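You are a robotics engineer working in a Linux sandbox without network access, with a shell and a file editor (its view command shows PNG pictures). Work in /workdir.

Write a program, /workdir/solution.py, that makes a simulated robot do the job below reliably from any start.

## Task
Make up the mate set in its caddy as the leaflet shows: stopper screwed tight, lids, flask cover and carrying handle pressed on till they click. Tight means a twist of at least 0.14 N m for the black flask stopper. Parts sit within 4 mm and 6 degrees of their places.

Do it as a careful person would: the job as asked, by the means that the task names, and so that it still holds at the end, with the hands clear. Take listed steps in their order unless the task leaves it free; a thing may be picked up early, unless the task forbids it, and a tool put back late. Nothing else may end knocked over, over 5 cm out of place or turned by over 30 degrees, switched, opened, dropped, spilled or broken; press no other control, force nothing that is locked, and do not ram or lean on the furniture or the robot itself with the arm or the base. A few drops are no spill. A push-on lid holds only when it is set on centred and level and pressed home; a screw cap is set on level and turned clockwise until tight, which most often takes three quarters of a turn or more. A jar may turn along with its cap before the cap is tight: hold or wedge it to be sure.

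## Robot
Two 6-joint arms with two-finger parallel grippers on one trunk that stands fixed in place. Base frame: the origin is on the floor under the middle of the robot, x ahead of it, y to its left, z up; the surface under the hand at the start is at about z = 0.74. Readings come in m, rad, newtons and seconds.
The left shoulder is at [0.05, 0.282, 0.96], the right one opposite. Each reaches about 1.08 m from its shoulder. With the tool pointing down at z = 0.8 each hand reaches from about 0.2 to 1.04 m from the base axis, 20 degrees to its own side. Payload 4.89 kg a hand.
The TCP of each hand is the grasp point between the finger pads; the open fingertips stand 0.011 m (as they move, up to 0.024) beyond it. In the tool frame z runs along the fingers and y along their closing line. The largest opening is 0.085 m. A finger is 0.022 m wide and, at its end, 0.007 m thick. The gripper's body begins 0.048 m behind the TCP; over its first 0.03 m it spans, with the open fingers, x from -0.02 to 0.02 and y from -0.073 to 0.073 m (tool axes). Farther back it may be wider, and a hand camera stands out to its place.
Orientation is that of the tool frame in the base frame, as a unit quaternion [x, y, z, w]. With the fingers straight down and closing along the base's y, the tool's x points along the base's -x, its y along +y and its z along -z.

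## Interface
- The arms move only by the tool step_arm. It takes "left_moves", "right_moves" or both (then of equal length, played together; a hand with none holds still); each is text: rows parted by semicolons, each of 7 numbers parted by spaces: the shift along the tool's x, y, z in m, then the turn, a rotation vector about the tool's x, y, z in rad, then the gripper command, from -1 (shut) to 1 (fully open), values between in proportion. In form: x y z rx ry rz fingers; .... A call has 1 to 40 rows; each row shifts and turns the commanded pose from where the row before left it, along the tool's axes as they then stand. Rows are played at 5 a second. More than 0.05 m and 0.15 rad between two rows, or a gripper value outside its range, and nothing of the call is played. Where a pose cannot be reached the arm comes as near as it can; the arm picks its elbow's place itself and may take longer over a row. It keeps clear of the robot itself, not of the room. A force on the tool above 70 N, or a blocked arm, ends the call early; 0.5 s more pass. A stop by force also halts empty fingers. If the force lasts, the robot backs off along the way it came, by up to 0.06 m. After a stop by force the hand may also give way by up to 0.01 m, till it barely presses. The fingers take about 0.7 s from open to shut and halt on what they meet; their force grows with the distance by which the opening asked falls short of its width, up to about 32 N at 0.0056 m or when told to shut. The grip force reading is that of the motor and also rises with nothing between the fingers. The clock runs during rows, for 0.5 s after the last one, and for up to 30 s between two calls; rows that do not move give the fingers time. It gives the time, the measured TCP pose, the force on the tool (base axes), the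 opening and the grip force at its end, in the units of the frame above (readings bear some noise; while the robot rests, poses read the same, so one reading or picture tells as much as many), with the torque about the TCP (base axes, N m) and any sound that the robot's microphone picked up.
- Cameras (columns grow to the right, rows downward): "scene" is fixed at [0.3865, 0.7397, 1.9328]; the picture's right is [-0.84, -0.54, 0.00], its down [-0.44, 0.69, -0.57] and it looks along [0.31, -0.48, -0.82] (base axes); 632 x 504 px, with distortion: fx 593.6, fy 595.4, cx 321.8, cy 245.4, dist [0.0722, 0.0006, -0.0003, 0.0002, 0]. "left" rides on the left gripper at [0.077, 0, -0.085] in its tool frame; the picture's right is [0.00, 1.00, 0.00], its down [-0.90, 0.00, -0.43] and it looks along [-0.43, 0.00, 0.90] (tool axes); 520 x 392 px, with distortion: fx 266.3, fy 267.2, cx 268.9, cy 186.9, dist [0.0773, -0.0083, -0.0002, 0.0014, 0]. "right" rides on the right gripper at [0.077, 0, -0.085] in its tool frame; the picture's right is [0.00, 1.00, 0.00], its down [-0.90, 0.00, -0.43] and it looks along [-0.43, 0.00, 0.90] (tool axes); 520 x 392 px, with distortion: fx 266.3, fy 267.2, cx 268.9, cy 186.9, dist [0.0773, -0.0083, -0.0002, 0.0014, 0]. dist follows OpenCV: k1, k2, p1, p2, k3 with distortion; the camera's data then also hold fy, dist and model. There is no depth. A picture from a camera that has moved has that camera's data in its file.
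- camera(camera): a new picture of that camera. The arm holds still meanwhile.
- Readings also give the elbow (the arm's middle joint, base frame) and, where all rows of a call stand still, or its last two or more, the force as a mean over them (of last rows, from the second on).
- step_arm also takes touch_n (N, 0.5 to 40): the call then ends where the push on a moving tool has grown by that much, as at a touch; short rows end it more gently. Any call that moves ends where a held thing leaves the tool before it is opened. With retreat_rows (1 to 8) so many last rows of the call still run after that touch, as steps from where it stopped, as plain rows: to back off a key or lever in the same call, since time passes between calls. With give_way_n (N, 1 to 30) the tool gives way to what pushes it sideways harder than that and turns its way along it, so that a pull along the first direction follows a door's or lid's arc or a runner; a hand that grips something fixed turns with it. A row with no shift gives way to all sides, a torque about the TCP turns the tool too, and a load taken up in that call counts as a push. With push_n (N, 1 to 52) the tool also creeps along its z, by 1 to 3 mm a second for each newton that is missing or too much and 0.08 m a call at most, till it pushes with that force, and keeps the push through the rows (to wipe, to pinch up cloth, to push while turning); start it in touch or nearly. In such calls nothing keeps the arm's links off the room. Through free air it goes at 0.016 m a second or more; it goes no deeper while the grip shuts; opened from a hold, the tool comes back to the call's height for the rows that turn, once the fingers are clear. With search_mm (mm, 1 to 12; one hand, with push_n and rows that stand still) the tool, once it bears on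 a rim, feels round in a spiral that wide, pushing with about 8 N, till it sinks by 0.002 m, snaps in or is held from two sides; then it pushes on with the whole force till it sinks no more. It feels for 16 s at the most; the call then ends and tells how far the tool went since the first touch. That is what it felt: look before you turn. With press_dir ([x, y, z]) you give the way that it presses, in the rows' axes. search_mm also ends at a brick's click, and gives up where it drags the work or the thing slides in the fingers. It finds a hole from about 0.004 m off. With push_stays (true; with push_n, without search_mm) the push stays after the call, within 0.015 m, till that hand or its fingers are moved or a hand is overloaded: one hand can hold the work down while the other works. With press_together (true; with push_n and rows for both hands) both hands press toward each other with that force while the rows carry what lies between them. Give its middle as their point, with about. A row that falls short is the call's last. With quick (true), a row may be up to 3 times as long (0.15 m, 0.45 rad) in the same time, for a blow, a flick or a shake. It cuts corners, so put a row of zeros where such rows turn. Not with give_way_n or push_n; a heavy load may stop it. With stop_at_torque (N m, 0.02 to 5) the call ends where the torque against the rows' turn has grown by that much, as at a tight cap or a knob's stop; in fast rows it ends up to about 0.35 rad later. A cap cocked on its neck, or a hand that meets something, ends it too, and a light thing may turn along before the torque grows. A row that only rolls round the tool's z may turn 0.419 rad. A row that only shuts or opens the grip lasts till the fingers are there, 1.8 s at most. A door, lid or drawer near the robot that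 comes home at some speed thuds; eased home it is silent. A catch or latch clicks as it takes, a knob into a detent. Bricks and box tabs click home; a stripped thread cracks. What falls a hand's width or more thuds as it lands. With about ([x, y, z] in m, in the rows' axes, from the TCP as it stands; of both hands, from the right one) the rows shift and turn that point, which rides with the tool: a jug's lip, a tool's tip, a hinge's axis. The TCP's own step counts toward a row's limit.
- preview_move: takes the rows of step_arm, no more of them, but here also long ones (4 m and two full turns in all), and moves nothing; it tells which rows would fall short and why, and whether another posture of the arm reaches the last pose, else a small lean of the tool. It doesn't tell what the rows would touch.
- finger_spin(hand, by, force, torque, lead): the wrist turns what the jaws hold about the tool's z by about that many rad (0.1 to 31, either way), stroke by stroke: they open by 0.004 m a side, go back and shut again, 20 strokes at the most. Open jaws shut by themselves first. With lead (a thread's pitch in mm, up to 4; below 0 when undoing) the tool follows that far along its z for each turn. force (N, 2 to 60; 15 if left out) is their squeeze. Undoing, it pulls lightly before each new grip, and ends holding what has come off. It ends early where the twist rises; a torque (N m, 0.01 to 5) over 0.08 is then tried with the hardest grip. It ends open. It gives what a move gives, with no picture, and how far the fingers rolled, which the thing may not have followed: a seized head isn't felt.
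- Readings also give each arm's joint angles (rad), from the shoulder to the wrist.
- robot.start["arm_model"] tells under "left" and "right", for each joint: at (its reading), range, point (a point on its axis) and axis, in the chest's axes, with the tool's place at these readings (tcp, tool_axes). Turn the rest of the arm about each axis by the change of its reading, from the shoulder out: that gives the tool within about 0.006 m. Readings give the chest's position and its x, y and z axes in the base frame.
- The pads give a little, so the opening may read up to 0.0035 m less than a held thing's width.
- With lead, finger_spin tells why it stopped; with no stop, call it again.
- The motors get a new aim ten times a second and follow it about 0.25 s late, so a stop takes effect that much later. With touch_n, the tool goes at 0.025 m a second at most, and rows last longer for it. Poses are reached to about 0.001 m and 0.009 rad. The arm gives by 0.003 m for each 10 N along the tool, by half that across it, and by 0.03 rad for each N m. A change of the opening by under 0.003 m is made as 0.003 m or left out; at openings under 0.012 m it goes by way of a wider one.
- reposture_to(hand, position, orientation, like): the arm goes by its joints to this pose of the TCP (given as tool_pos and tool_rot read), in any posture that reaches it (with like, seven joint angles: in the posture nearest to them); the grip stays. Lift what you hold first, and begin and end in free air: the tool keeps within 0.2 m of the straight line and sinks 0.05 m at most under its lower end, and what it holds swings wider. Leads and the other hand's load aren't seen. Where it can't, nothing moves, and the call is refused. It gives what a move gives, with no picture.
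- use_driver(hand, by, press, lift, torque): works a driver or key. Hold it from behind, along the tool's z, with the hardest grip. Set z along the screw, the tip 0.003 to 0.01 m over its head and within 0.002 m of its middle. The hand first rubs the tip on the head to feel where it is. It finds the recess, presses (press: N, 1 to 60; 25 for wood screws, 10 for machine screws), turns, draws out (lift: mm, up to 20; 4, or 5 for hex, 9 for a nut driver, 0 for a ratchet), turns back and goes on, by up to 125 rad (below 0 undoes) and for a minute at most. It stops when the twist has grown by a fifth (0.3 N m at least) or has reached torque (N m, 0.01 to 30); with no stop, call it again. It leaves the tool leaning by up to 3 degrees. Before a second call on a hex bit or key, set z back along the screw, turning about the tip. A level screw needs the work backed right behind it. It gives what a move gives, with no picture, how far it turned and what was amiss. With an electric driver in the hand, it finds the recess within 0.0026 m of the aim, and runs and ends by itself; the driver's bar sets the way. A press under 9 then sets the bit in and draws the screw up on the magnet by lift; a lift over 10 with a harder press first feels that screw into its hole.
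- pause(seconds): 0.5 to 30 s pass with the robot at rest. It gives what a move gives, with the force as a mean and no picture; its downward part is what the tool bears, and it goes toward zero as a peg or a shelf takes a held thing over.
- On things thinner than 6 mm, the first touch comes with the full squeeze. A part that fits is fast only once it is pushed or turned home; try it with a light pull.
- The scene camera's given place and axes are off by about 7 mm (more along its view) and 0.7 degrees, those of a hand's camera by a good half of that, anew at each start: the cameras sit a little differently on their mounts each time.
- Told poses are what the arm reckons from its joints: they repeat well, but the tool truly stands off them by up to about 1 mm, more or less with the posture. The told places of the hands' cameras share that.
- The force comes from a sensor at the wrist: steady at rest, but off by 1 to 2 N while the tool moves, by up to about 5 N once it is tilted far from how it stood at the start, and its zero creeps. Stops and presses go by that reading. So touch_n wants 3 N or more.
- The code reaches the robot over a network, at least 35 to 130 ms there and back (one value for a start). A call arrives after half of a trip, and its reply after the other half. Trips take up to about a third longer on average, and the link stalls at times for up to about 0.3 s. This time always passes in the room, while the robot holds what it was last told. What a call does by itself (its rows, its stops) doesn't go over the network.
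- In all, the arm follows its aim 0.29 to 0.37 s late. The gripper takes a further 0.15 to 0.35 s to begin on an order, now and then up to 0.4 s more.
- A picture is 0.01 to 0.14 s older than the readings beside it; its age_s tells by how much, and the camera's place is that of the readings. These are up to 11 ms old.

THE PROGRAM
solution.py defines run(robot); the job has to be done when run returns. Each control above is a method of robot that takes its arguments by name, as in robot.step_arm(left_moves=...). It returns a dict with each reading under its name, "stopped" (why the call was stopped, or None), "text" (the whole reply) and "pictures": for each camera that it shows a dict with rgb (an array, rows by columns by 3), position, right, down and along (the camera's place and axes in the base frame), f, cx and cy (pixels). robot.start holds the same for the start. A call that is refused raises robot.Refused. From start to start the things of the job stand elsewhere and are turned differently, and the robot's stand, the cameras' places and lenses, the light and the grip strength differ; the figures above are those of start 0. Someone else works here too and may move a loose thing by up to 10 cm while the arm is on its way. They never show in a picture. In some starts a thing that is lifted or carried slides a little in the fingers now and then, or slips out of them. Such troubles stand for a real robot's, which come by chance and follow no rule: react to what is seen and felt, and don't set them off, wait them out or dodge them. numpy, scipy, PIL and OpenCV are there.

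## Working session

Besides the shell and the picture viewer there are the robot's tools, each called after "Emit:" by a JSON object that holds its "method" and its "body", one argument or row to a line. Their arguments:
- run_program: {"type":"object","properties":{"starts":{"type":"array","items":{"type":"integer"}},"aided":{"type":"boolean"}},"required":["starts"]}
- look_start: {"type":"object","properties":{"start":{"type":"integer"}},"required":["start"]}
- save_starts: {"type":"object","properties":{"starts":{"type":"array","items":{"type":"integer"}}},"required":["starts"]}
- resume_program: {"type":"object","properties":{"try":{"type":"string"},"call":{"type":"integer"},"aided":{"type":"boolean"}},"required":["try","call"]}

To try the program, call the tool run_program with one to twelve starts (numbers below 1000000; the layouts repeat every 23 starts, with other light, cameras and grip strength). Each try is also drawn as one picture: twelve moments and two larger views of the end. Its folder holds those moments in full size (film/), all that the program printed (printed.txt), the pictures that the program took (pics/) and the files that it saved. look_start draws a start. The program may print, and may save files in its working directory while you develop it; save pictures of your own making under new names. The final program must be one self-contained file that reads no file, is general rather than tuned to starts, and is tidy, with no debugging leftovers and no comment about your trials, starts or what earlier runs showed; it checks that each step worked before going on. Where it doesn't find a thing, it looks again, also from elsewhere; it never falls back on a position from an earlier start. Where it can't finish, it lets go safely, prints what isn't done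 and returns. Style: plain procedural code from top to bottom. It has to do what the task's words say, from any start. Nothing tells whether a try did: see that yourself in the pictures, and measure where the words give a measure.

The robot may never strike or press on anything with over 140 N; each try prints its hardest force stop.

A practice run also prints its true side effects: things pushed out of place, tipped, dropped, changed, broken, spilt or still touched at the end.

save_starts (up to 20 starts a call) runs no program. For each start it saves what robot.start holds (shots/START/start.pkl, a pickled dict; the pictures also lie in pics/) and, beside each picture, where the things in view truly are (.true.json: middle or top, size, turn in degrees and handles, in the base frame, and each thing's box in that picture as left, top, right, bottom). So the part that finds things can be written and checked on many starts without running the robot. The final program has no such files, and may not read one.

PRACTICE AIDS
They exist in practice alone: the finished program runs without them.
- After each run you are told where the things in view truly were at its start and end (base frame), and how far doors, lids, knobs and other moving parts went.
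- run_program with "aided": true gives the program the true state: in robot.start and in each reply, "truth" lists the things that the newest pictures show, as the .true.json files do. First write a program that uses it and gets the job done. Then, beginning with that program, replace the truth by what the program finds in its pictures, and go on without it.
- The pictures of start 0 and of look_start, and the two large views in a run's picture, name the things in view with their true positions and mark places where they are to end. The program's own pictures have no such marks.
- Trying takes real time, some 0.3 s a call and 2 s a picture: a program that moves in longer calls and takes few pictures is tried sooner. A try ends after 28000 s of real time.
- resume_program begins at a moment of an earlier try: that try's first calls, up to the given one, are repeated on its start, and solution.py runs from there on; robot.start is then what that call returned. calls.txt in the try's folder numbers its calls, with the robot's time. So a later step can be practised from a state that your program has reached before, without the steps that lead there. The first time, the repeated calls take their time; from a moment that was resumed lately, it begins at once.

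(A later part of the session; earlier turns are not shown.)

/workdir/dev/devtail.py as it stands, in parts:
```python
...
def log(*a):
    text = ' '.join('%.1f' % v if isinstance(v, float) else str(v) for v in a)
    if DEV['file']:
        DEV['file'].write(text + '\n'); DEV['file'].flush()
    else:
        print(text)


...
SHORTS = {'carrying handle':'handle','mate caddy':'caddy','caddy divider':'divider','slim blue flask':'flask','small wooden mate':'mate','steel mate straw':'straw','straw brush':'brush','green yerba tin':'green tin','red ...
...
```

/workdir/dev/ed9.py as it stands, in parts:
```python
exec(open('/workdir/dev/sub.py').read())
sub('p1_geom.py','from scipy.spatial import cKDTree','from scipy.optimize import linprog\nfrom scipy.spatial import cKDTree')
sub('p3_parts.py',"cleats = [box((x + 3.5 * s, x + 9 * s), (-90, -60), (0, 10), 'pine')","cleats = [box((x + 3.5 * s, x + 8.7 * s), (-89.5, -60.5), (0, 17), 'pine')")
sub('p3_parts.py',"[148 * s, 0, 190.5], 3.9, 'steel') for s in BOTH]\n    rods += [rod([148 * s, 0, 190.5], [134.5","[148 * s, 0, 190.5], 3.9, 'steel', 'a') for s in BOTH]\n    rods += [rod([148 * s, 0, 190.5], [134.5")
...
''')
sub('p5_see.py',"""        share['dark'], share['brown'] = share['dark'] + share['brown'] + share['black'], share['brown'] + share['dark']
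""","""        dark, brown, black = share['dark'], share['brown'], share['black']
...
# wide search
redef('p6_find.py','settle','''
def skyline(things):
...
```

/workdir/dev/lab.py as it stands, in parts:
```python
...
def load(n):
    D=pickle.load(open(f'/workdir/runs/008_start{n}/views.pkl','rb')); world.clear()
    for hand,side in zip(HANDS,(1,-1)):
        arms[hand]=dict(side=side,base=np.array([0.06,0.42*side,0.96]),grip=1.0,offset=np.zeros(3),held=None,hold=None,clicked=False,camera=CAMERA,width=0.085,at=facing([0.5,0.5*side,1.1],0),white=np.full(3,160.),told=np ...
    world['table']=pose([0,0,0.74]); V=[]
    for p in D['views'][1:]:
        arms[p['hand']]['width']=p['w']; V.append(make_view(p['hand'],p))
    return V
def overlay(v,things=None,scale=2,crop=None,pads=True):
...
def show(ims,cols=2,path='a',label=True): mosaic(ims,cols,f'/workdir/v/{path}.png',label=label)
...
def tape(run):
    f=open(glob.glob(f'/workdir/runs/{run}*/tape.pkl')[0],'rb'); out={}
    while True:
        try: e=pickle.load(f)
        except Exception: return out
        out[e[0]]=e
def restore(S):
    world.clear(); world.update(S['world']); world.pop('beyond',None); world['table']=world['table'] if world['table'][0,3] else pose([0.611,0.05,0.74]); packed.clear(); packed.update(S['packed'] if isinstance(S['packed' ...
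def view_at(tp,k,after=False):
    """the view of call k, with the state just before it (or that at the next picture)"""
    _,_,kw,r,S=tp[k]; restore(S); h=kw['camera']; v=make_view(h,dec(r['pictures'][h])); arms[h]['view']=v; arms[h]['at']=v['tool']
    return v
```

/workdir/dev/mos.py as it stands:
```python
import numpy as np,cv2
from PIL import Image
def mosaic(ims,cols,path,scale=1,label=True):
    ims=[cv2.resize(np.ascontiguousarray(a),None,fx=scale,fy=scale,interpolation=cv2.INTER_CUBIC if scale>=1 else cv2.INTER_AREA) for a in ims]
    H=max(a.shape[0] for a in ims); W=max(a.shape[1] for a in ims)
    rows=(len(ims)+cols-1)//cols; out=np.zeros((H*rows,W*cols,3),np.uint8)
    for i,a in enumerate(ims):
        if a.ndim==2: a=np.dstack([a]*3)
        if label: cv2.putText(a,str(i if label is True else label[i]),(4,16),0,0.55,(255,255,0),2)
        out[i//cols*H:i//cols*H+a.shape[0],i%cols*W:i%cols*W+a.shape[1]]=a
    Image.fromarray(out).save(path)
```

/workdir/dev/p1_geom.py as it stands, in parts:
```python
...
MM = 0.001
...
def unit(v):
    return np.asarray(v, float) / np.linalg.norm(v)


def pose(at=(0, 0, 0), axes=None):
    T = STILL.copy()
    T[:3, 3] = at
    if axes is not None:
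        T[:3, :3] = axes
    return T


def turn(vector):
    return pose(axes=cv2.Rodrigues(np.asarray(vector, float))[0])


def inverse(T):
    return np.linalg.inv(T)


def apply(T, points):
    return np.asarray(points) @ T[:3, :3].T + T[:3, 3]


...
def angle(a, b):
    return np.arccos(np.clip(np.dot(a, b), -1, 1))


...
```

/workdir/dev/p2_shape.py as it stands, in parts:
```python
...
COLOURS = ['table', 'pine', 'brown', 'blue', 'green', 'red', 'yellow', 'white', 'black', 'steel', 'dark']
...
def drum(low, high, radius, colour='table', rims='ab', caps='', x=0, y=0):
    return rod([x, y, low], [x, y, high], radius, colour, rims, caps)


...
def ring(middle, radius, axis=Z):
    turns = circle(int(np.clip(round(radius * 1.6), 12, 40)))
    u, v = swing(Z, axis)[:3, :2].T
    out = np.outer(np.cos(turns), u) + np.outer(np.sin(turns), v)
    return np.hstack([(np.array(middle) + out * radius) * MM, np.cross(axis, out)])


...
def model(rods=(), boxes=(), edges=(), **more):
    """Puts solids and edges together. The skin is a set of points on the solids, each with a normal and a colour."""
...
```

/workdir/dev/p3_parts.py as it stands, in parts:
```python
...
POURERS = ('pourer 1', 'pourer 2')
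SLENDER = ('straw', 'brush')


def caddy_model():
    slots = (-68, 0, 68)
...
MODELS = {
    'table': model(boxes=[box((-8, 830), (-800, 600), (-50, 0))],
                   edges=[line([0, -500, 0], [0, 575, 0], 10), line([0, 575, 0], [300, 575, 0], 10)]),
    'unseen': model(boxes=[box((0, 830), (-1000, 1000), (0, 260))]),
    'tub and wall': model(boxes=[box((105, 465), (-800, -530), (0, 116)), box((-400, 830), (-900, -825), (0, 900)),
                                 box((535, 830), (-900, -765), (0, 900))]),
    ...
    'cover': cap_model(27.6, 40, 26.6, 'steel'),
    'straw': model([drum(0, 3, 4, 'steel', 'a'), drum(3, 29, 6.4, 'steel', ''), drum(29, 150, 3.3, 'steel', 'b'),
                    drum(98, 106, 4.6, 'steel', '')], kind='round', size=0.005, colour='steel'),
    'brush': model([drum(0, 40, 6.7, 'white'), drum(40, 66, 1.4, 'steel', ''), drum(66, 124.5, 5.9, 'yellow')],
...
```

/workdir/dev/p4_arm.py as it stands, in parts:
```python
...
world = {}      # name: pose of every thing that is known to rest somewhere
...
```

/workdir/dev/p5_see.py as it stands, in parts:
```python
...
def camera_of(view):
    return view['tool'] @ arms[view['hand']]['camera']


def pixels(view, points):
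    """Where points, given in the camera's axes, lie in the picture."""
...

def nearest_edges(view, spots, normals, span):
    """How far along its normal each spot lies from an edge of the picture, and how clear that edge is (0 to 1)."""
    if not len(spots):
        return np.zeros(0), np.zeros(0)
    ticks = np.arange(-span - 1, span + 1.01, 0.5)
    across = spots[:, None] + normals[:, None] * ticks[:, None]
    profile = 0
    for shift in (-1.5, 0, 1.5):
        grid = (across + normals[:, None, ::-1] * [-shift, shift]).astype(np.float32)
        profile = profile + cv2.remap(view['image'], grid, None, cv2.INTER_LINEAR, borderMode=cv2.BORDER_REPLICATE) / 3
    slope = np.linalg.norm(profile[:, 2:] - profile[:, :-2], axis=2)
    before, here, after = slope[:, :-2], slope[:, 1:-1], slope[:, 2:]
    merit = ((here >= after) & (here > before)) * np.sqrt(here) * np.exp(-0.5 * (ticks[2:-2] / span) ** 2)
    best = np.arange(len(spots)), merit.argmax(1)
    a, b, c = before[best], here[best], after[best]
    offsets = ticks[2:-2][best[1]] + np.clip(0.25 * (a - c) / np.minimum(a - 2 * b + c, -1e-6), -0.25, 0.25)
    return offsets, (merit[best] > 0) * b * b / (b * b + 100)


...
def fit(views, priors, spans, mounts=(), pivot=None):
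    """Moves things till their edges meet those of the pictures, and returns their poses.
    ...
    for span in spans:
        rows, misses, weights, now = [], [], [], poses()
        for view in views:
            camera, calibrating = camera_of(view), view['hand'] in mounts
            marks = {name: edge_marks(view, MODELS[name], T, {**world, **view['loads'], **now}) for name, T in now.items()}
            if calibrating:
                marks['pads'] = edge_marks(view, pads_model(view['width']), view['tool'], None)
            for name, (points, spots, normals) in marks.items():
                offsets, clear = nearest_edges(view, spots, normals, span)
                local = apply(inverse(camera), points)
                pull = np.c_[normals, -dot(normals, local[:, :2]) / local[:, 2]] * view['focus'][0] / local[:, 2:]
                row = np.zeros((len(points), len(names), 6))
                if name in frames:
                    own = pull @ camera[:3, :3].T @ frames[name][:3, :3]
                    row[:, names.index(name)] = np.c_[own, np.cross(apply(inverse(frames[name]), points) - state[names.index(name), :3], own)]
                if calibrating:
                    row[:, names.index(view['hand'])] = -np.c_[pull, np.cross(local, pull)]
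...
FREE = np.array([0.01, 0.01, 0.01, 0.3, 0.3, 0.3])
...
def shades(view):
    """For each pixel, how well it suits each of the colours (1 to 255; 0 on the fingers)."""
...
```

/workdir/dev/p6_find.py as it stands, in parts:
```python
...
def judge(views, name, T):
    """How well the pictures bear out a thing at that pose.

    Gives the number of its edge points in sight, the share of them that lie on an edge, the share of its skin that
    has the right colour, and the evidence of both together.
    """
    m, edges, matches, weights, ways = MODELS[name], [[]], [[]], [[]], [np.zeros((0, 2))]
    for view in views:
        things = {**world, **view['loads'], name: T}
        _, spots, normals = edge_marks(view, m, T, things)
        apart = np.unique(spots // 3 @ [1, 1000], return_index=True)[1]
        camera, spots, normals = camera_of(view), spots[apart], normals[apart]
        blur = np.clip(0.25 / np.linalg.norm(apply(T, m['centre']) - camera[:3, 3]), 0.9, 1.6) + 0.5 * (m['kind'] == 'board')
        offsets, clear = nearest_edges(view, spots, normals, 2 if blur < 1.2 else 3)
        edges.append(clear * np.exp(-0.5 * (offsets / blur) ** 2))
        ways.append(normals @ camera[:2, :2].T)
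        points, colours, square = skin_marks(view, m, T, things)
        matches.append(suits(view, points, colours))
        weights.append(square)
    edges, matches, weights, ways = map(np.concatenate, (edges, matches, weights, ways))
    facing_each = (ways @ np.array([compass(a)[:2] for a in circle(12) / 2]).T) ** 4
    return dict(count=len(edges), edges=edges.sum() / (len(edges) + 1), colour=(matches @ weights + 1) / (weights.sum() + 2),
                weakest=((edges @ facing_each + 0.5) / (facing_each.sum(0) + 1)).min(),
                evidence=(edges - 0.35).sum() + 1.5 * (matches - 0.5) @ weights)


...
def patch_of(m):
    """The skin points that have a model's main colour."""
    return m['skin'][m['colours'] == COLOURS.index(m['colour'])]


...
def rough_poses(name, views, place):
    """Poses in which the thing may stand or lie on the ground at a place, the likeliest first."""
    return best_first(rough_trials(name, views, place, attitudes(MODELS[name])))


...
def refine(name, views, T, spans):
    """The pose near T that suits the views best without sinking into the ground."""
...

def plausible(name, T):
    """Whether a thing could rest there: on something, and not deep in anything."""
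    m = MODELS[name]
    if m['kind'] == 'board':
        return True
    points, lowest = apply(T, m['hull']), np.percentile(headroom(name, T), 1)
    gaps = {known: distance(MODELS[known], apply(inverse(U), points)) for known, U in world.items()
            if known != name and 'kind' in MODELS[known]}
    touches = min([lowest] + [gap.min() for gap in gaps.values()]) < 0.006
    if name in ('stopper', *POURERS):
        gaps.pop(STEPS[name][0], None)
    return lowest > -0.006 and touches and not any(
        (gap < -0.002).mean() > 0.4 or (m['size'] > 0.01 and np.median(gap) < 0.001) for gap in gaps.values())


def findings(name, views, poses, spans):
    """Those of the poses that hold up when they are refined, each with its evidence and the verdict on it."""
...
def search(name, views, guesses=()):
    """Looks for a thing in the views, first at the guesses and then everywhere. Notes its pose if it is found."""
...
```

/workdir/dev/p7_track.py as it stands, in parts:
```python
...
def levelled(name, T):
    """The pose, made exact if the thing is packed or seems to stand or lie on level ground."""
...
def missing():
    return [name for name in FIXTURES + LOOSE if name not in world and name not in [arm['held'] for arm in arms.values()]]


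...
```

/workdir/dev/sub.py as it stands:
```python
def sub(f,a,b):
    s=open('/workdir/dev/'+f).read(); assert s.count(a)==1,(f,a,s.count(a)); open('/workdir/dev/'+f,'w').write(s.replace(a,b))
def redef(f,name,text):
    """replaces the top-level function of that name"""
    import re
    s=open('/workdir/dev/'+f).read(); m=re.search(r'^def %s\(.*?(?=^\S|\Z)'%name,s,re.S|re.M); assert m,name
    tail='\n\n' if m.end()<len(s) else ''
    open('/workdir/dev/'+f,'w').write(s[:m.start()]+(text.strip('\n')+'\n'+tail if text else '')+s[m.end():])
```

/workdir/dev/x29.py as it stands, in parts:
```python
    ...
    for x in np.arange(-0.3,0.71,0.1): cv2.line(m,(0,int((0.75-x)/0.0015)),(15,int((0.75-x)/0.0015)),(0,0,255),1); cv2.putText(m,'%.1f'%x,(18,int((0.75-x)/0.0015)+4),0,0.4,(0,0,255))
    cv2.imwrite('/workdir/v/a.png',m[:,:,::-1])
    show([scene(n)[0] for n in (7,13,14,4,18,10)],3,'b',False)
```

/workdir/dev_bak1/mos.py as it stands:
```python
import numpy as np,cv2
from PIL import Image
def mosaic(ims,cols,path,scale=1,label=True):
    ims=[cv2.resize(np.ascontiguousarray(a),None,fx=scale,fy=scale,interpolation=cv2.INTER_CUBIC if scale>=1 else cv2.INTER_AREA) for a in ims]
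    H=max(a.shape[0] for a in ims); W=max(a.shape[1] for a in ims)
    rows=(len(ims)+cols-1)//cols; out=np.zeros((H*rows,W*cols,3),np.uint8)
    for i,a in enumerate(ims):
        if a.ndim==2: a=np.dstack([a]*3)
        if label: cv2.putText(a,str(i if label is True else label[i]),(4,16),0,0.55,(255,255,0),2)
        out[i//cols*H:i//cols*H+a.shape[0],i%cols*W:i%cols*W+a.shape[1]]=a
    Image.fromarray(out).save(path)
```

```bash
cd /workdir/dev; cat > bench.py <<'E'
# inspect events of the drop runs: cases(pattern) yields (run, call, name, tape, picture calls, truth list)
exec(open('/workdir/dev/lab.py').read())
import re
def cases(runs,names):
    for d in sorted(sum([glob.glob(f'/workdir/runs/{r}*') for r in runs],[])):
        run=os.path.basename(d); L=open(d+'/log.txt').read().split('\n'); tp=None; pics=[]
        for i,l in enumerate(L):
            m=re.match(r'#(\d+) pic',l)
            if m: pics.append(int(m.group(1)))
            m=re.match(r'  inspect (.*?) \[',l) or re.match(r'TROUBLE the (.*) is not to be seen',l)
            if m and m.group(1).rstrip(' 123') in names:
                tp=tp or tape(run); hunt=L[i-1].startswith('hunt')
                ks=pics[-6:] if hunt else pics[-3:]
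                T=tp[pics[-1]][3].get('truth'); T=T['things'] if isinstance(T,dict) else T
                yield run,m.group(1),tp,ks,hunt,[t for t in T or () if SHORTS.get(t['name'])==m.group(1).rstrip(' 123')],L[i+1]
def err(name,T,truth):
    if not truth: return 'no truth'
    c=apply(T,MODELS[name]['centre']); t=min(truth,key=lambda t:np.linalg.norm(t['centre']-c))
    return '%5.1f mm T%.0f/%d'%(np.linalg.norm(c-t['centre'])*1000,np.degrees(angle(T[:3,2],Z)),t['tilt'])
E
cat > x65.py <<'E'
exec(open('/workdir/dev/bench.py').read())
seen=set()
for run,name,tp,ks,hunt,truth,line in cases(['025','026'],sys.argv[1:]):
    if not truth or truth[0]['tilt']<20: continue
    key=(run,name,tuple(truth[0]['centre']))
    if key in seen: continue
    seen.add(key)
    ks=ks[:3]
    restore(tp[ks[0]][4])
    if name not in world: print(run,name,'not in world'); continue
    V=[view_at(tp,k) for k in ks]; restore(tp[ks[0]][4]); T=world[name]; m=MODELS[name]; spans=(9,6,3,2,2)
    F=findings(name,V,[T]+rough_poses(name,V,apply(T,patch_of(m).mean(0)))[:18],spans)
    if not F: print(run,name,'nothing'); continue
    b=max(F,key=lambda f:f['evidence']); print(run,ks[0],name,'now',err(name,b['pose'],truth),'ev %.0f e%.2f'%(b['evidence'],b['edges']))
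    out=[]
    for flip in (0,1):
        A=b['pose']@pose(m['centre'])@turn(X*np.pi*flip)@pose(-m['centre'])
        row=[]
        for s in np.arange(-36,37,6):
            U=refine(name,V,A@pose(Z*s*MM),(4,3,2)); v=judge(V,name,U); row.append(v['evidence']/len(V)); out.append((row[-1],U,flip,v))
        print('    ',np.round(row).astype(int))
    e,U,flip,v=max(out,key=lambda o:o[0]); print('     best flip',flip,err(name,U,truth),'ev %.0f e%.2f'%(e,v['edges']),'plausible',plausible(name,U),'lev',err(name,levelled(name,U),truth))
E
export OMP_NUM_THREADS=1 OPENBLAS_NUM_THREADS=1; time python x65.py straw
```

```text
025_start23 1104 straw now   0.9 mm T91/91 ev 22 e0.55
     [14 17 16 15 16 21 23 19 15 12 10  8  4]
     [10 13 10 11 13 13 16 15 13  9 15 13 11]
     best flip 0   1.3 mm T92/91 ev 23 e0.56 plausible True lev   1.3 mm T91/91
025_start54 965 straw now   3.7 mm T98/96 ev 18 e0.51
     [18 19 18 18 17 17 18 18 12  5  6  2 -3]
     [ 3  2  9 10  9  8  5 12 12 16 16 15 13]
     best flip 0  27.8 mm T98/96 ev 19 e0.57 plausible True lev  27.8 mm T98/96
025_start54 1011 straw now   6.0 mm T97/96 ev 21 e0.55
     [13 14 15 16 15 18 21 15 11  6  3 -2  0]
     [-2  6 10 11 10  7 12 12 12 14 13 13 12]
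     best flip 0   6.1 mm T97/96 ev 21 e0.55 plausible True lev   6.5 mm T94/96
025_start54 1057 straw now   7.8 mm T101/96 ev 16 e0.51
     [ 9 10  9 11 11 11  8  6  5  4  3  4  3]
     [ 0 -1 -1  0  3  1  6  8  7  7  5  5  6]
     best flip 0   9.6 mm T102/96 ev 11 e0.45 plausible True lev   9.6 mm T102/96
026_start13 1238 straw now   3.6 mm T84/96 ev 12 e0.44
     [ 4  9 10 10 14 11 14 12  9 10  6  7 10]
     [16 15 14 13 13 13 17 15 16 10  9  3  2]
     best flip 1   1.0 mm T95/96 ev 17 e0.48 plausible True lev   2.4 mm T94/96
026_start71 1100 straw now  31.6 mm T94/96 ev 19 e0.55
     [ 7  9 10 10 11 16 19 17 18 16 16 16 15]
     [14 16 15 13 12 10 12  9  6  5  5  3  4]
     best flip 0  31.6 mm T94/96 ev 19 e0.55 plausible True lev  31.4 mm T96/96
026_start71 1192 straw now  32.1 mm T95/96 ev 14 e0.50
     [ 4  4  6  7  9 12 14 11 12 11 11 14 10]
     [14 13 10 12  9 10 10  7  6  4  3  2  0]
     best flip 0   2.0 mm T95/96 ev 14 e0.48 plausible True lev   1.9 mm T96/96
026_start80 1189 straw now  11.2 mm T71/112 ev 10 e0.44
     [-12  -8  -8  -1   0   5   7  16  18  18  18  17  16]
     [ 17  18  17  20  26  19  17   3  -2  -3  -5  -8 -12]
     best flip 1   1.2 mm T112/112 ev 26 e0.62 plausible True lev   1.2 mm T112/112
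026_start80 1221 straw now   0.9 mm T88/91 ev 24 e0.57
     [15 16 15 17 19 21 23 21 17 16 11 13 11]
     [14 15 16 17 19 21 25 21 18 16 14 12  9]
     best flip 1   1.6 mm T91/91 ev 25 e0.58 plausible True lev   2.1 mm T91/91
026_start80 1296 straw now   0.7 mm T90/91 ev 28 e0.62
     [16 18 19 21 23 25 28 24 22 19 15 12 11]
     [20 21 22 23 23 24 28 23 20 17 14 13  7]
     best flip 1   0.9 mm T91/91 ev 28 e0.61 plausible True lev   2.5 mm T91/91
real	0m18.866s
user	0m18.240s
sys	0m0.560s
```

```bash
cd /workdir/dev; cat > x66.py <<'E'
exec(open('/workdir/dev/bench.py').read())
seen=set(); rows=[]; store=[]
for run,name,tp,ks,hunt,truth,line in cases(['025','026'],['straw']):
    if not truth or truth[0]['tilt']<20: continue
    key=(run,name,tuple(truth[0]['centre']))
    if key in seen: continue
    seen.add(key); ks=ks[:3]
    V=[view_at(tp,k) for k in ks]; restore(tp[ks[0]][4]); T=world[name]; m=MODELS[name]; spans=(9,6,3,2,2)
    F=findings(name,V,[T]+rough_poses(name,V,apply(T,patch_of(m).mean(0)))[:18],spans)
    T=max(F,key=lambda f:f['evidence'])['pose']; strips=[]; store.append((run,ks,T,truth))
    s=np.arange(-30,180,0.4)*MM
    for v in V:
        cam=camera_of(v); P=apply(T,np.outer(s,Z)); across=unit(np.cross(T[:3,2],cam[:3,3]-P[len(P)//2]))
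        G=P[None]+np.arange(-12,12,0.4)[:,None,None]*MM*across
        im=cv2.remap(v['image'],pixels(v,apply(inverse(cam),G)).astype(np.float32),None,cv2.INTER_CUBIC); im[:3,[75,450]]=(0,255,255); im[-1]=0
        strips.append(im)
    rows.append(np.hstack(strips))
cv2.imwrite('/workdir/v/a.png',np.clip(np.vstack(rows),0,255).astype(np.uint8)[...,::-1]); pickle.dump(store,open('/tmp/straws.pkl','wb'))
E
export OMP_NUM_THREADS=1 OPENBLAS_NUM_THREADS=1; time python x66.py
```

```text
real	0m12.214s
user	0m11.763s
sys	0m0.387s
```

View /workdir/v/a.png

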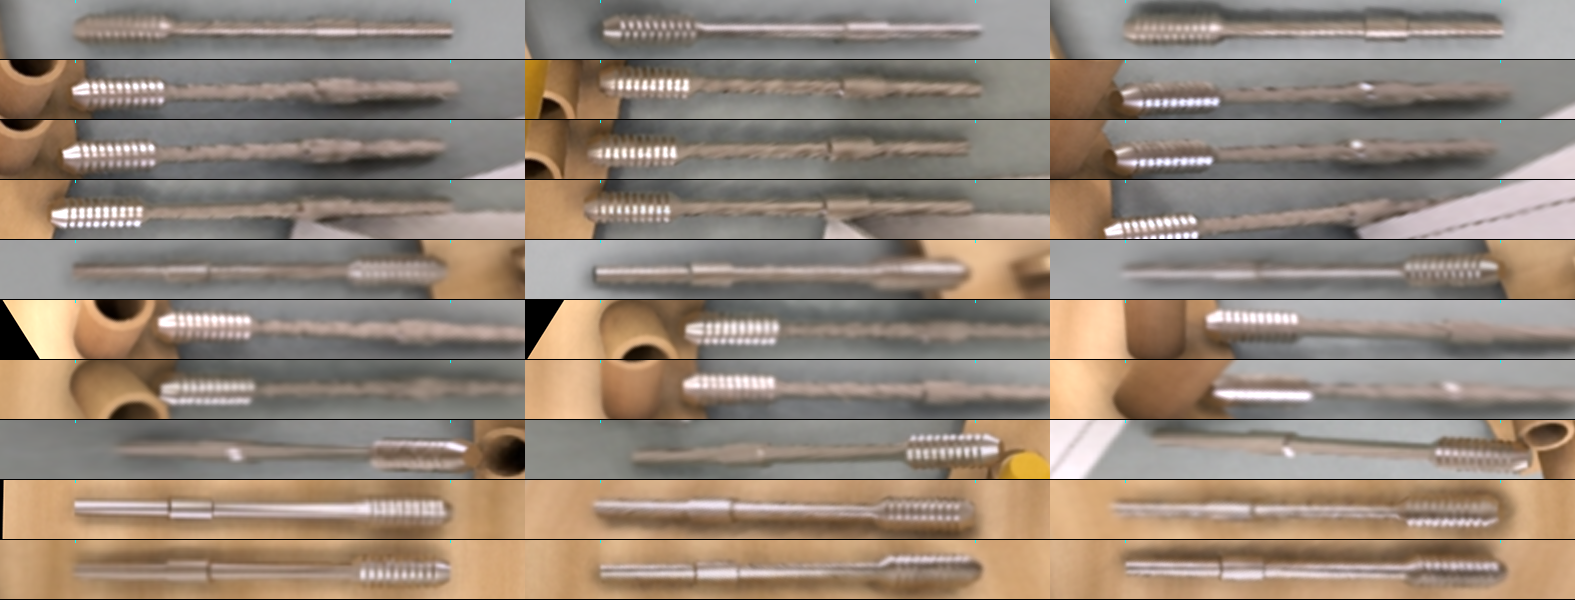

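```bash
cd /workdir/dev; python - <<'E'
exec(open('/workdir/dev/sub.py').read())
sub('p3_parts.py',"""model([drum(0, 3, 4, 'steel', 'a'), drum(3, 29, 6.4, 'steel', ''), drum(29, 150, 3.3, 'steel', 'b'),
                    drum(98, 106, 4.6, 'steel', '')], kind""","""model([drum(0, 6, 4.5, 'steel', 'a'), drum(6, 37, 6.6, 'steel', 'b'), drum(37, 150, 3.3, 'steel', 'b'),
                    drum(96, 112, 4.5, 'steel')], kind""")
E
export OMP_NUM_THREADS=1 OPENBLAS_NUM_THREADS=1; python x65.py straw; cp p3_parts.py /tmp/p3.bak;  python - <<'E'
exec(open('/workdir/dev/sub.py').read())
sub('p3_parts.py',"""drum(96, 112, 4.5, 'steel')], kind""","""drum(96, 112, 4.5, 'steel')], edges=[ring([0, 0, z], 6.6) for z in (12, 18, 24, 30)], kind""")
E
python x65.py straw
```

```text
025_start23 1104 straw now   3.1 mm T90/91 ev 17 e0.48
     [ 3 13 12  9 10 13 18 12  9  7  7  5  3]
     [ 7  6  6 11 14 12 18 16 13 16 12 10  6]
     best flip 0   3.7 mm T91/91 ev 18 e0.49 plausible True lev   3.7 mm T92/91
025_start54 965 straw now   1.0 mm T96/96 ev 18 e0.48
     [11 13 15 14 15 15 18 14 13 10  7  5  2]
     [ 3  6  6  8  6  9 10 13 15 16 13 12 10]
     best flip 0   1.0 mm T96/96 ev 18 e0.48 plausible True lev   2.0 mm T94/96
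025_start54 1011 straw now  17.4 mm T87/96 ev 16 e0.47
     [11 11 11 13 12 14 17 15 15 12  7  5  4]
     [10 10 11 13 14 15 14 15 19 21 17 11  9]
     best flip 1   1.0 mm T95/96 ev 21 e0.52 plausible True lev   2.0 mm T94/96
025_start54 1057 straw now   4.0 mm T84/96 ev 20 e0.51
     [ 6  4  5 12 15 20 20 18 15 17 12 12  8]
     [11 11 11 11 11 15 21 17 16 13 14  8  7]
     best flip 1   2.3 mm T94/96 ev 21 e0.51 plausible True lev   2.9 mm T94/96
026_start13 1238 straw now   3.5 mm T85/96 ev 13 e0.44
     [ 2  3  4  5  7 10 13 12 11 12  7  7  5]
     [ 6  8  8 10  9  7 14 10  8  7  3  3  1]
     best flip 1   3.6 mm T99/96 ev 14 e0.45 plausible True lev   3.6 mm T99/96
026_start71 1100 straw now  31.5 mm T94/96 ev 15 e0.47
     [ 7  9  9  6  9 13 14 15 14 13 14 14 10]
     [ 8  9 11 10 11 12  8  6  5  3  2  2  0]
     best flip 0  25.4 mm T94/96 ev 15 e0.48 plausible True lev  25.2 mm T96/96
026_start71 1192 straw now  31.5 mm T93/96 ev 9 e0.41
     [ 0  5  2  3  4  7 11  9 10 10  9 10  7]
     [ 5  9  8 11 12  9  9  4  3  0  2  0  0]
     best flip 1  19.4 mm T87/96 ev 12 e0.46 plausible True lev  19.4 mm T87/96
026_start80 straw nothing
026_start80 1221 straw now   1.8 mm T91/91 ev 24 e0.55
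     [10 12 14 12 16 19 24 15 13 11  9  6  4]
     [11 10 12 13 14 16 20 17 15 15 12 11 11]
     best flip 0   1.8 mm T91/91 ev 24 e0.54 plausible True lev   1.7 mm T92/91
026_start80 1296 straw now   2.6 mm T90/91 ev 24 e0.54
     [14 11 12 13 15 18 24 16 12 12  5  6  4]
     [ 9  9 11 13 16 16 19 14 11  9  7  5  5]
     best flip 0   2.5 mm T90/91 ev 24 e0.54 plausible True lev   2.1 mm T92/91
025_start23 1104 straw now   4.8 mm T88/91 ev 21 e0.49
     [ 8 10 10 13 14 19 18 16 10 10  3  2 -1]
     [ 3  4  7 10 12 14 17 15 13 11 10  6  6]
     best flip 0   6.6 mm T89/91 ev 19 e0.47 plausible True lev   5.7 mm T90/91
025_start54 965 straw now   2.1 mm T95/96 ev 23 e0.51
     [11 14 15 19 20 20 24 18 17 10  7  0 -3]
     [ 1  3  3  5  9  9 12 13 11 17 14 13 11]
     best flip 0   2.1 mm T95/96 ev 24 e0.52 plausible True lev   1.9 mm T95/96
025_start54 1011 straw now   2.8 mm T95/96 ev 17 e0.46
     [11 13 11 12 12 15 17 12 11  7 -4 -2 -4]
     [-4 -1 -5 -1  2  5  5  5  5  5 10 12  8]
     best flip 0   1.9 mm T95/96 ev 17 e0.46 plausible True lev   2.4 mm T94/96
025_start54 1057 straw now   1.5 mm T93/96 ev 27 e0.54
     [ 4  7 11 15 20 21 27 23 20 17  9  6  6]
     [ 3  7  8 10 12 14 12 12 13 13 12  8  5]
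     best flip 0   1.5 mm T93/96 ev 27 e0.54 plausible True lev   2.4 mm T94/96
026_start13 straw nothing
026_start71 1100 straw now   1.2 mm T96/96 ev 18 e0.45
     [11 14 16 15 14 15 18 12  8  5  1 -5 -6]
     [-10  -8  -4  -1   1   2   3   4   1   3   3   5   6]
     best flip 0   1.3 mm T96/96 ev 18 e0.45 plausible True lev   2.1 mm T95/96
026_start71 straw nothing
026_start80 straw nothing
026_start80 1221 straw now   1.1 mm T91/91 ev 25 e0.53
     [ 7 10 14 16 18 20 26 17 14 11  6  2  2]
     [ 5  7  6  7 10 13 14 13 13 15  8  6  5]
     best flip 0   1.8 mm T91/91 ev 26 e0.53 plausible True lev   1.7 mm T92/91
026_start80 1296 straw now   1.7 mm T89/91 ev 24 e0.51
     [11 11 14 12 16 18 23 16 12 11  6  4  1]
     [ 6  7 10 13 15 15 13 12  9  7  7  6  4]
     best flip 0   1.6 mm T89/91 ev 23 e0.51 plausible True lev   2.1 mm T92/91
```

```bash
cd /workdir/dev; cp /tmp/p3.bak p3_parts.py; cat > x67.py <<'E'
exec(open('/workdir/dev/bench.py').read())
rows=[]; tps={}
for run,ks,T,truth in pickle.load(open('/tmp/straws.pkl','rb')):
    tp=tps.setdefault(run,None) or tape(run); tps[run]=tp
    V=[view_at(tp,k) for k in ks]; strips=[]
    s=np.arange(-30,180,0.8)*MM
    for v in V:
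        cam=camera_of(v); P=apply(T,np.outer(s,Z)); across=unit(np.cross(T[:3,2],cam[:3,3]-P[len(P)//2]))
        G=P[None]+np.arange(-14,14,0.8)[:,None,None]*MM*across; S=pixels(v,apply(inverse(cam),G)).astype(np.float32)
        a=cv2.remap(shades(v)[...,COLOURS.index('steel')].copy(),S,None,cv2.INTER_LINEAR)
        im=np.log(cv2.remap(v['image'],S,None,cv2.INTER_LINEAR)+1); ch=im-im.mean(2,keepdims=True)
        d=np.minimum(np.linalg.norm(ch-ch[:3].mean(0),axis=2),np.linalg.norm(ch-ch[-3:].mean(0),axis=2))
        b=np.clip(d*2500,0,255); a[-1]=128
        strips.append(np.hstack([a,b]))
    rows.append(np.hstack(strips))
cv2.imwrite('/workdir/v/a.png',np.vstack(rows).astype(np.uint8))
E
export OMP_NUM_THREADS=1 OPENBLAS_NUM_THREADS=1; python x67.py
```

```text
(no output)
```

View /workdir/v/a.png

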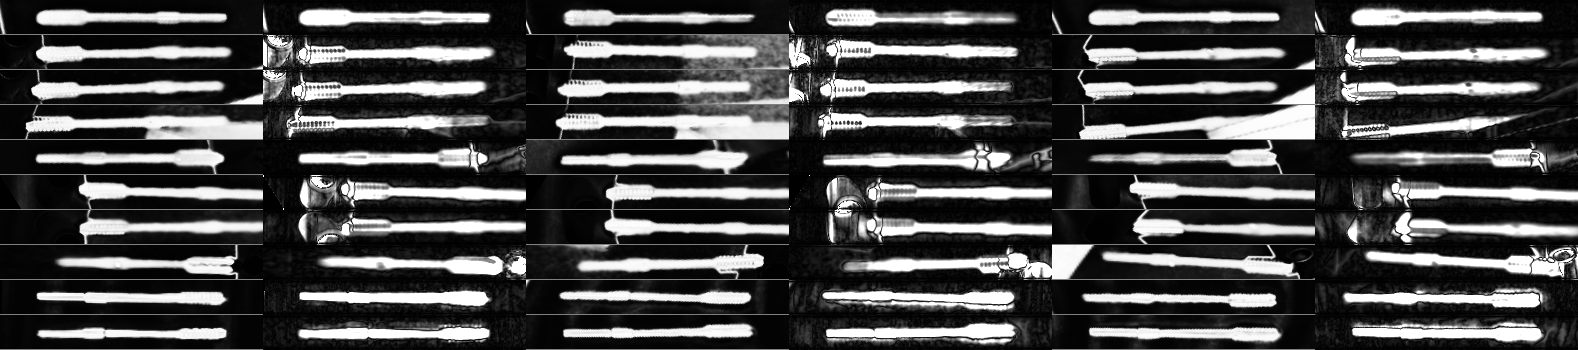

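```bash
cd /workdir/dev; cp p*_*.py ../backup/; python - <<'E'
exec(open('/workdir/dev/sub.py').read())
sub('p5_see.py','''def nearest_edges(view, spots, normals, span):
    """How far along its normal each spot lies from an edge of the picture, and how clear that edge is (0 to 1)."""
    if not len(spots):
        return np.zeros(0), np.zeros(0)
''','''def nearest_edges(view, spots, normals, span, wire=False):
    """How far along its normal each spot lies from an edge of the picture, and how clear that edge is (0 to 1).

    The outline of steel wire shows best in its hue.
    """
    if not len(spots):
        return np.zeros(0), np.zeros(0)
    image = np.dstack([view['image'], shades(view)[..., COLOURS.index('steel')] * np.float32(KW)]) if wire else view['image']
''')
sub('p5_see.py',"cv2.remap(view['image'], grid","cv2.remap(image, grid")
sub('p5_see.py',"offsets, clear = nearest_edges(view, spots, normals, span)","offsets, clear = nearest_edges(view, spots, normals, span, name in WIRY)")
sub('p6_find.py',"nearest_edges(view, spots, normals, 2 if blur < 1.2 else 3)","nearest_edges(view, spots, normals, 2 if blur < 1.2 else 3, name in WIRY)")
sub('p3_parts.py',"SLENDER = ('straw', 'brush')\n","SLENDER = ('straw', 'brush')\nWIRY = ('straw',)\nKW = float(__import__('os').environ.get('KW', 0.25))\n")
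E
export OMP_NUM_THREADS=1 OPENBLAS_NUM_THREADS=1; KW=0.25 python x65.py straw > /tmp/o1 & KW=0.6 python x65.py straw > /tmp/o2; wait; cat /tmp/o1; grep -v "^     \[" /tmp/o2
```

```text
025_start23 1104 straw now   1.4 mm T91/91 ev 32 e0.62
     [16 17 17 19 21 23 31 21 17 17 12  8  4]
     [ 8 11  8 12 11 16 15 15 14 17 14 13  7]
     best flip 0   1.7 mm T91/91 ev 31 e0.61 plausible True lev   1.5 mm T92/91
025_start54 965 straw now   1.8 mm T95/96 ev 36 e0.69
     [19 22 24 28 29 32 36 30 23 19 12  6  3]
     [ 8 11 10 15 17 16 19 21 21 24 21 18 16]
     best flip 0   1.7 mm T95/96 ev 36 e0.69 plausible True lev   2.4 mm T94/96
025_start54 1011 straw now   1.3 mm T95/96 ev 37 e0.70
     [20 21 24 26 28 31 37 32 24 19 12  5  3]
     [ 8 11 17 15 17 16 22 22 21 22 20 18 16]
     best flip 0   1.3 mm T95/96 ev 37 e0.70 plausible True lev   2.0 mm T94/96
025_start54 1057 straw now   5.9 mm T97/96 ev 28 e0.61
     [17 18 21 22 28 33 28 24 10  8  8  9  5]
     [ 5  9  4 11  7 16 18 21 19 21 22 20 15]
     best flip 0   1.4 mm T95/96 ev 33 e0.66 plausible True lev   2.2 mm T94/96
026_start13 1238 straw now   1.0 mm T95/96 ev 36 e0.67
     [14 16 15 20 20 26 37 27 14  9  6  4  0]
     [ 4  9 12 13 14 15 18 14 12 12 11 10 10]
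     best flip 0   1.7 mm T95/96 ev 37 e0.68 plausible True lev   2.0 mm T94/96
026_start71 1100 straw now   1.6 mm T95/96 ev 37 e0.68
     [18 22 24 26 27 32 36 28 22 17  9  4  4]
     [ 4  5  9  6  5  6 18 19 22 25 23 22 15]
     best flip 0   1.6 mm T95/96 ev 36 e0.67 plausible True lev   1.7 mm T95/96
026_start71 1192 straw now  31.4 mm T93/96 ev 15 e0.48
     [ 3  9  9 10 11 12 16 18 20 23 24 29 24]
     [13 15 16 16 18 16 13 10  4  2  6  3  1]
     best flip 0   1.8 mm T95/96 ev 29 e0.64 plausible True lev   1.8 mm T95/96
026_start80 straw nothing
026_start80 1221 straw now   2.0 mm T91/91 ev 25 e0.56
     [12 13 16 16 17 19 26 17 14 13 11 10  6]
     [13 14 12 13 15 19 23 18 15 17 12 13 15]
     best flip 0   1.9 mm T91/91 ev 26 e0.56 plausible True lev   1.8 mm T92/91
026_start80 1296 straw now   0.9 mm T90/91 ev 32 e0.61
     [19 16 19 21 22 25 31 23 19 17 12  9  6]
     [16 16 17 19 19 21 26 22 20 18 13 11 12]
     best flip 0   0.9 mm T90/91 ev 31 e0.61 plausible True lev   1.9 mm T92/91
025_start23 1104 straw now   1.4 mm T91/91 ev 44 e0.75
     best flip 0   1.4 mm T91/91 ev 44 e0.75 plausible True lev   1.3 mm T92/91
025_start54 965 straw now   1.6 mm T95/96 ev 42 e0.76
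     best flip 0   1.6 mm T95/96 ev 42 e0.76 plausible True lev   2.4 mm T94/96
025_start54 1011 straw now   1.2 mm T95/96 ev 42 e0.77
     best flip 0   1.2 mm T95/96 ev 42 e0.76 plausible True lev   1.9 mm T94/96
025_start54 1057 straw now   2.7 mm T85/96 ev 26 e0.57
     best flip 1   0.8 mm T95/96 ev 43 e0.75 plausible True lev   2.0 mm T94/96
026_start13 1238 straw now   1.3 mm T95/96 ev 42 e0.74
     best flip 0   1.3 mm T95/96 ev 42 e0.74 plausible True lev   2.0 mm T94/96
026_start71 1100 straw now   1.7 mm T96/96 ev 45 e0.76
     best flip 0   1.6 mm T96/96 ev 45 e0.76 plausible True lev   1.7 mm T95/96
026_start71 1192 straw now  31.4 mm T93/96 ev 19 e0.54
     best flip 0   1.8 mm T95/96 ev 40 e0.76 plausible True lev   2.0 mm T95/96
026_start80 1189 straw now   8.1 mm T71/112 ev 18 e0.50
     best flip 1   1.1 mm T112/112 ev 45 e0.80 plausible True lev   1.1 mm T112/112
026_start80 1221 straw now   0.6 mm T91/91 ev 39 e0.70
     best flip 0   0.6 mm T90/91 ev 40 e0.71 plausible True lev   1.7 mm T92/91
026_start80 1296 straw now   0.5 mm T91/91 ev 40 e0.70
     best flip 0   0.6 mm T91/91 ev 41 e0.71 plausible True lev   1.9 mm T92/91
```

```bash
cd /workdir/dev; python - <<'E'
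exec(open('/workdir/dev/sub.py').read())
sub('p3_parts.py',"WIRY = ('straw',)\nKW = float(__import__('os').environ.get('KW', 0.25))\n","WIRY = ('straw', 'handle', 'bar')\n")
sub('p5_see.py',"np.float32(KW)","np.float32(0.6)")
E
cat >> bench.py <<'E'
def surveys(runs):
    """for each survey after a slip: run, name, tape, picture calls, truth, the logged result"""
    for d in sorted(sum([glob.glob(f'/workdir/runs/{r}*') for r in runs],[])):
        run=os.path.basename(d); L=open(d+'/log.txt').read().split('\n'); tp=None; name=None
        for i,l in enumerate(L):
            m=re.match(r'TROUBLE the (.*) slipped',l)
            if m: name=m.group(1); pics=[]
            elif l.startswith('TROUBLE'): name=None
            m=re.match(r'#(\d+) pic',l)
            if m and name: pics.append(int(m.group(1)))
            if name and (re.match(r'  %s \[.* y-?\d+ T'%name,l) or l.startswith(name+' MISSING')):
                tp=tp or tape(run); T=tp[pics[-1]][3].get('truth'); T=T['things'] if isinstance(T,dict) else T
                yield run,name,tp,pics,[t for t in T or () if SHORTS.get(t['name'])==name.rstrip(' 123')],l
                name=None
E
cat > x68.py <<'E'
exec(open('/workdir/dev/bench.py').read())
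out=[]
for run,name,tp,ks,truth,line in surveys(['025','026']):
    m=re.search(r'est-true \[(.*?)\] T(\d+)/(\d+)',line)
    e=np.linalg.norm([float(x) for x in m.group(1).split()]) if m else 999
    bad=e>6 or (m and abs(int(m.group(2))-int(m.group(3)))>12 and not name.startswith('div'))
    out.append(dict(run=run,name=name,entries={k:tp[k] for k in ks},truth=truth,bad=bad,line=line))
    if bad or name=='handle': print(len(out)-1,run,line[:150])
print(len(out)); pickle.dump(out,open('/workdir/dev/drops.pkl','wb'))
E
export OMP_NUM_THREADS=1 OPENBLAS_NUM_THREADS=1; python x68.py; ls -la drops.pkl; df -h /workdir | tail -1
```

```text
4 025_start23   handle [ 742.1 -323.2  757.6] y26 T87 n633 e57 w49 c76 
20 025_start27   handle [ 830.5 -271.2  862.4] y0 T1 n757 e73 w71 c75 
24 025_start30 mate MISSING [([0.74, 0.202, 0.826], 0)]
27 025_start54 divider 2 MISSING [([0.762, 0.024, 0.781], 0), ([0.838, 0.038, 0.774], 90), ([0.915, 0.184, 0.784], 0)]
37 025_start54   handle [ 707.6 -315.3  749.9] y-163 T90 n799 e59 w53 c82 
43 025_start55   stopper [1099.7  239.8  759.3] y137 T48 n104 e74 w68 c96 est-true [-4.3  0.8  1.3] T48/62
48 025_start55   handle [ 831.  -472.1  855.4] y-0 T0 n558 e56 w29 c68 
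64 025_start75   cover [1120.7 -206.2  773.9] y138 T58 n150 e47 w43 c77 est-true [ 43.7 589.8 744.9] T58/90
66 025_start75   handle [ 830.9 -468.7  856. ] y-0 T0 n529 e54 w31 c70 
75 026_start13 green lid MISSING [([0.597, -0.055, 0.018], 180)]
76 026_start13   cover [1069.8   86.5  786.1] y13 T57 n195 e45 w31 c73 est-true [ 120.8 -363.5    7.1] T57/90
77 026_start13   straw [898.6 275.9 756.9] y70 T89 n269 e50 w36 c72 est-true [-3.4 -0.1  5.9] T89/96
79 026_start13   handle [ 833.4 -268.   858.1] y3 T0 n781 e59 w54 c74 
96 026_start49   cover [1072.6 -215.   774. ] y-29 T57 n135 e61 w52 c72 est-true [ 630.6 -557.   754. ] T57/0
99 026_start49 handle MISSING []
100 026_start51   handle [ 824.5 -226.5  773.2] y-21 T90 n1008 e37 w30 c64 
101 026_start51 divider 1 MISSING [([0.862, 0.373, 0.782], 22), ([0.878, 0.38, 0.784], 6), ([0.92, 0.38, 0.784], 0)]
102 026_start51   divider 2 [910.7 355.6 764. ] y-157 T101 n226 e41 w41 c82 est-true [ 11.7  -3.4 -18. ] T101/24
123 026_start71   cover [783.2 620.1 760. ] y116 T0 n187 e64 w59 c67 est-true [ 0.2 -0.9 -0. ] T0/180
129 026_start79   mate [766.   66.6 772.9] y-14 T97 n225 e39 w29 c80 est-true [-281.   889.6  732.9] T97/0
130 026_start79   stopper [1148.1  503.4  759.6] y91 T78 n138 e42 w41 c56 est-true [926.1 257.4 745.6] T78/180
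131 026_start79   pourer 1 [1013.  -320.2  764. ] y74 T53 n227 e53 w42 c57 est-true [-2.   8.8  8. ] T53/135
134 026_start79   cover [945.7  98.1 760. ] y-95 T0 n214 e65 w60 c64 est-true [-0.3  1.1 -0. ] T0/180
136 026_start79   handle [ 831.8 -475.2  858.1] y-1 T0 n497 e49 w28 c69 
138 026_start80   divider 1 [859.  278.2 752.8] y-124 T90 n206 e26 w21 c89 est-true [  8.   -1.8 -34.2] T90/46
146 026_start80   straw [1017.3  374.5  766.2] y-179 T72 n223 e54 w41 c76 est-true [ 9.3 -0.5 -4.8] T72/112
149 026_start80 handle MISSING []
157 026_start84   pourer 2 [ 870.9 -216.5  760. ] y-179 T7 n198 e71 w63 c92 est-true [-1.1  1.5  7. ] T7/180
158 026_start84 green lid MISSING [([1.236, 0.75, 0.018], 180)]
159 026_start84   cover [676.1 289.7 771. ] y40 T5 n191 e66 w62 c69 est-true [ 1.1 -1.3  0. ] T5/180
162
-rw-r--r-- 1 agent agent 579204072 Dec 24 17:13 drops.pkl
/dev/vda        252G   12G   70G  14% /
```

```bash
cd /workdir/dev; cat > x69.py <<'E'
exec(open('/workdir/dev/bench.py').read())
ims=[]
for run in ('026_start71','026_start35','026_start80'):
    tp=tape(run); ks=[k for k in tp if tp[k][1]=='camera']; restore(tp[ks[30]][4]); T=world['leaflet']; m=MODELS['leaflet']; V=[]
    for k in ks[12:]:
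        restore(tp[k][4]); h=tp[k][2]['camera']; p=tp[k][3]['pictures'][h]
        d=np.array(p['along'])@unit(apply(T,m['centre'])-p['position'])
        if d>0.75: V.append((d,k))
    V=[view_at(tp,k) for d,k in sorted(V)[::-1][:40:3]]
    restore(tp[ks[-1]][4]); print(run,len(V),T[:3,3]*1000,np.degrees(Rotation.from_matrix(T[:3,:3]).as_euler('ZYX')),judge(V,'leaflet',T))
    U=T
    for i in range(3): U=fit(V,{'leaflet':(U,FREE)},(16,10,6,3,2))['leaflet']
    print('   ',U[:3,3]*1000,np.degrees(Rotation.from_matrix(U[:3,:3]).as_euler('ZYX')),judge(V,'leaflet',U))
    ims+=[overlay(v,{'leaflet':U},scale=1) for v in V[:9:3]]
show(ims,3)
E
export OMP_NUM_THREADS=1 OPENBLAS_NUM_THREADS=1; python x69.py
```

```text
026_start71 14 [1098.4  154.5  740.5] [ 9.7 29.8  0. ] {'count': 1119, 'edges': np.float64(0.39169970489398337), 'colour': np.float64(0.7042933130842357), 'weakest': np.float64(0.07312365865358145), 'evidence': np.float64(344.37290045577777)}
    [1097.3  141.2  745.2] [ 9.6 29.9  0. ] {'count': 1110, 'edges': np.float64(0.7778419896519446), 'colour': np.float64(0.7330942535001203), 'weakest': np.float64(0.7379249436639108), 'evidence': np.float64(813.8005351164713)}
026_start35 14 [1085.1  161.6  740.5] [-1.1 29.8 -0. ] {'count': 1139, 'edges': np.float64(0.32412434248120403), 'colour': np.float64(0.7224751432222205), 'weakest': np.float64(0.28884465126764775), 'evidence': np.float64(292.36566010880665)}
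    [1083.9  160.6  746.2] [-1.4 30.1 -0. ] {'count': 1128, 'edges': np.float64(0.6845364458189421), 'colour': np.float64(0.737320367176282), 'weakest': np.float64(0.5188438635704488), 'evidence': np.float64(711.4427112513245)}
026_start80 14 [1077.3  144.3  740.7] [ 2.2 29.8 -0. ] {'count': 993, 'edges': np.float64(0.40476664110643273), 'colour': np.float64(0.7427066245774129), 'weakest': np.float64(0.3159231381970446), 'evidence': np.float64(426.84100959690693)}
    [1078.8  145.3  743.7] [ 2.6 29.6 -0.1] {'count': 995, 'edges': np.float64(0.6542377096328309), 'colour': np.float64(0.7384917578360992), 'weakest': np.float64(0.6297248160714486), 'evidence': np.float64(664.4149342474777)}
```

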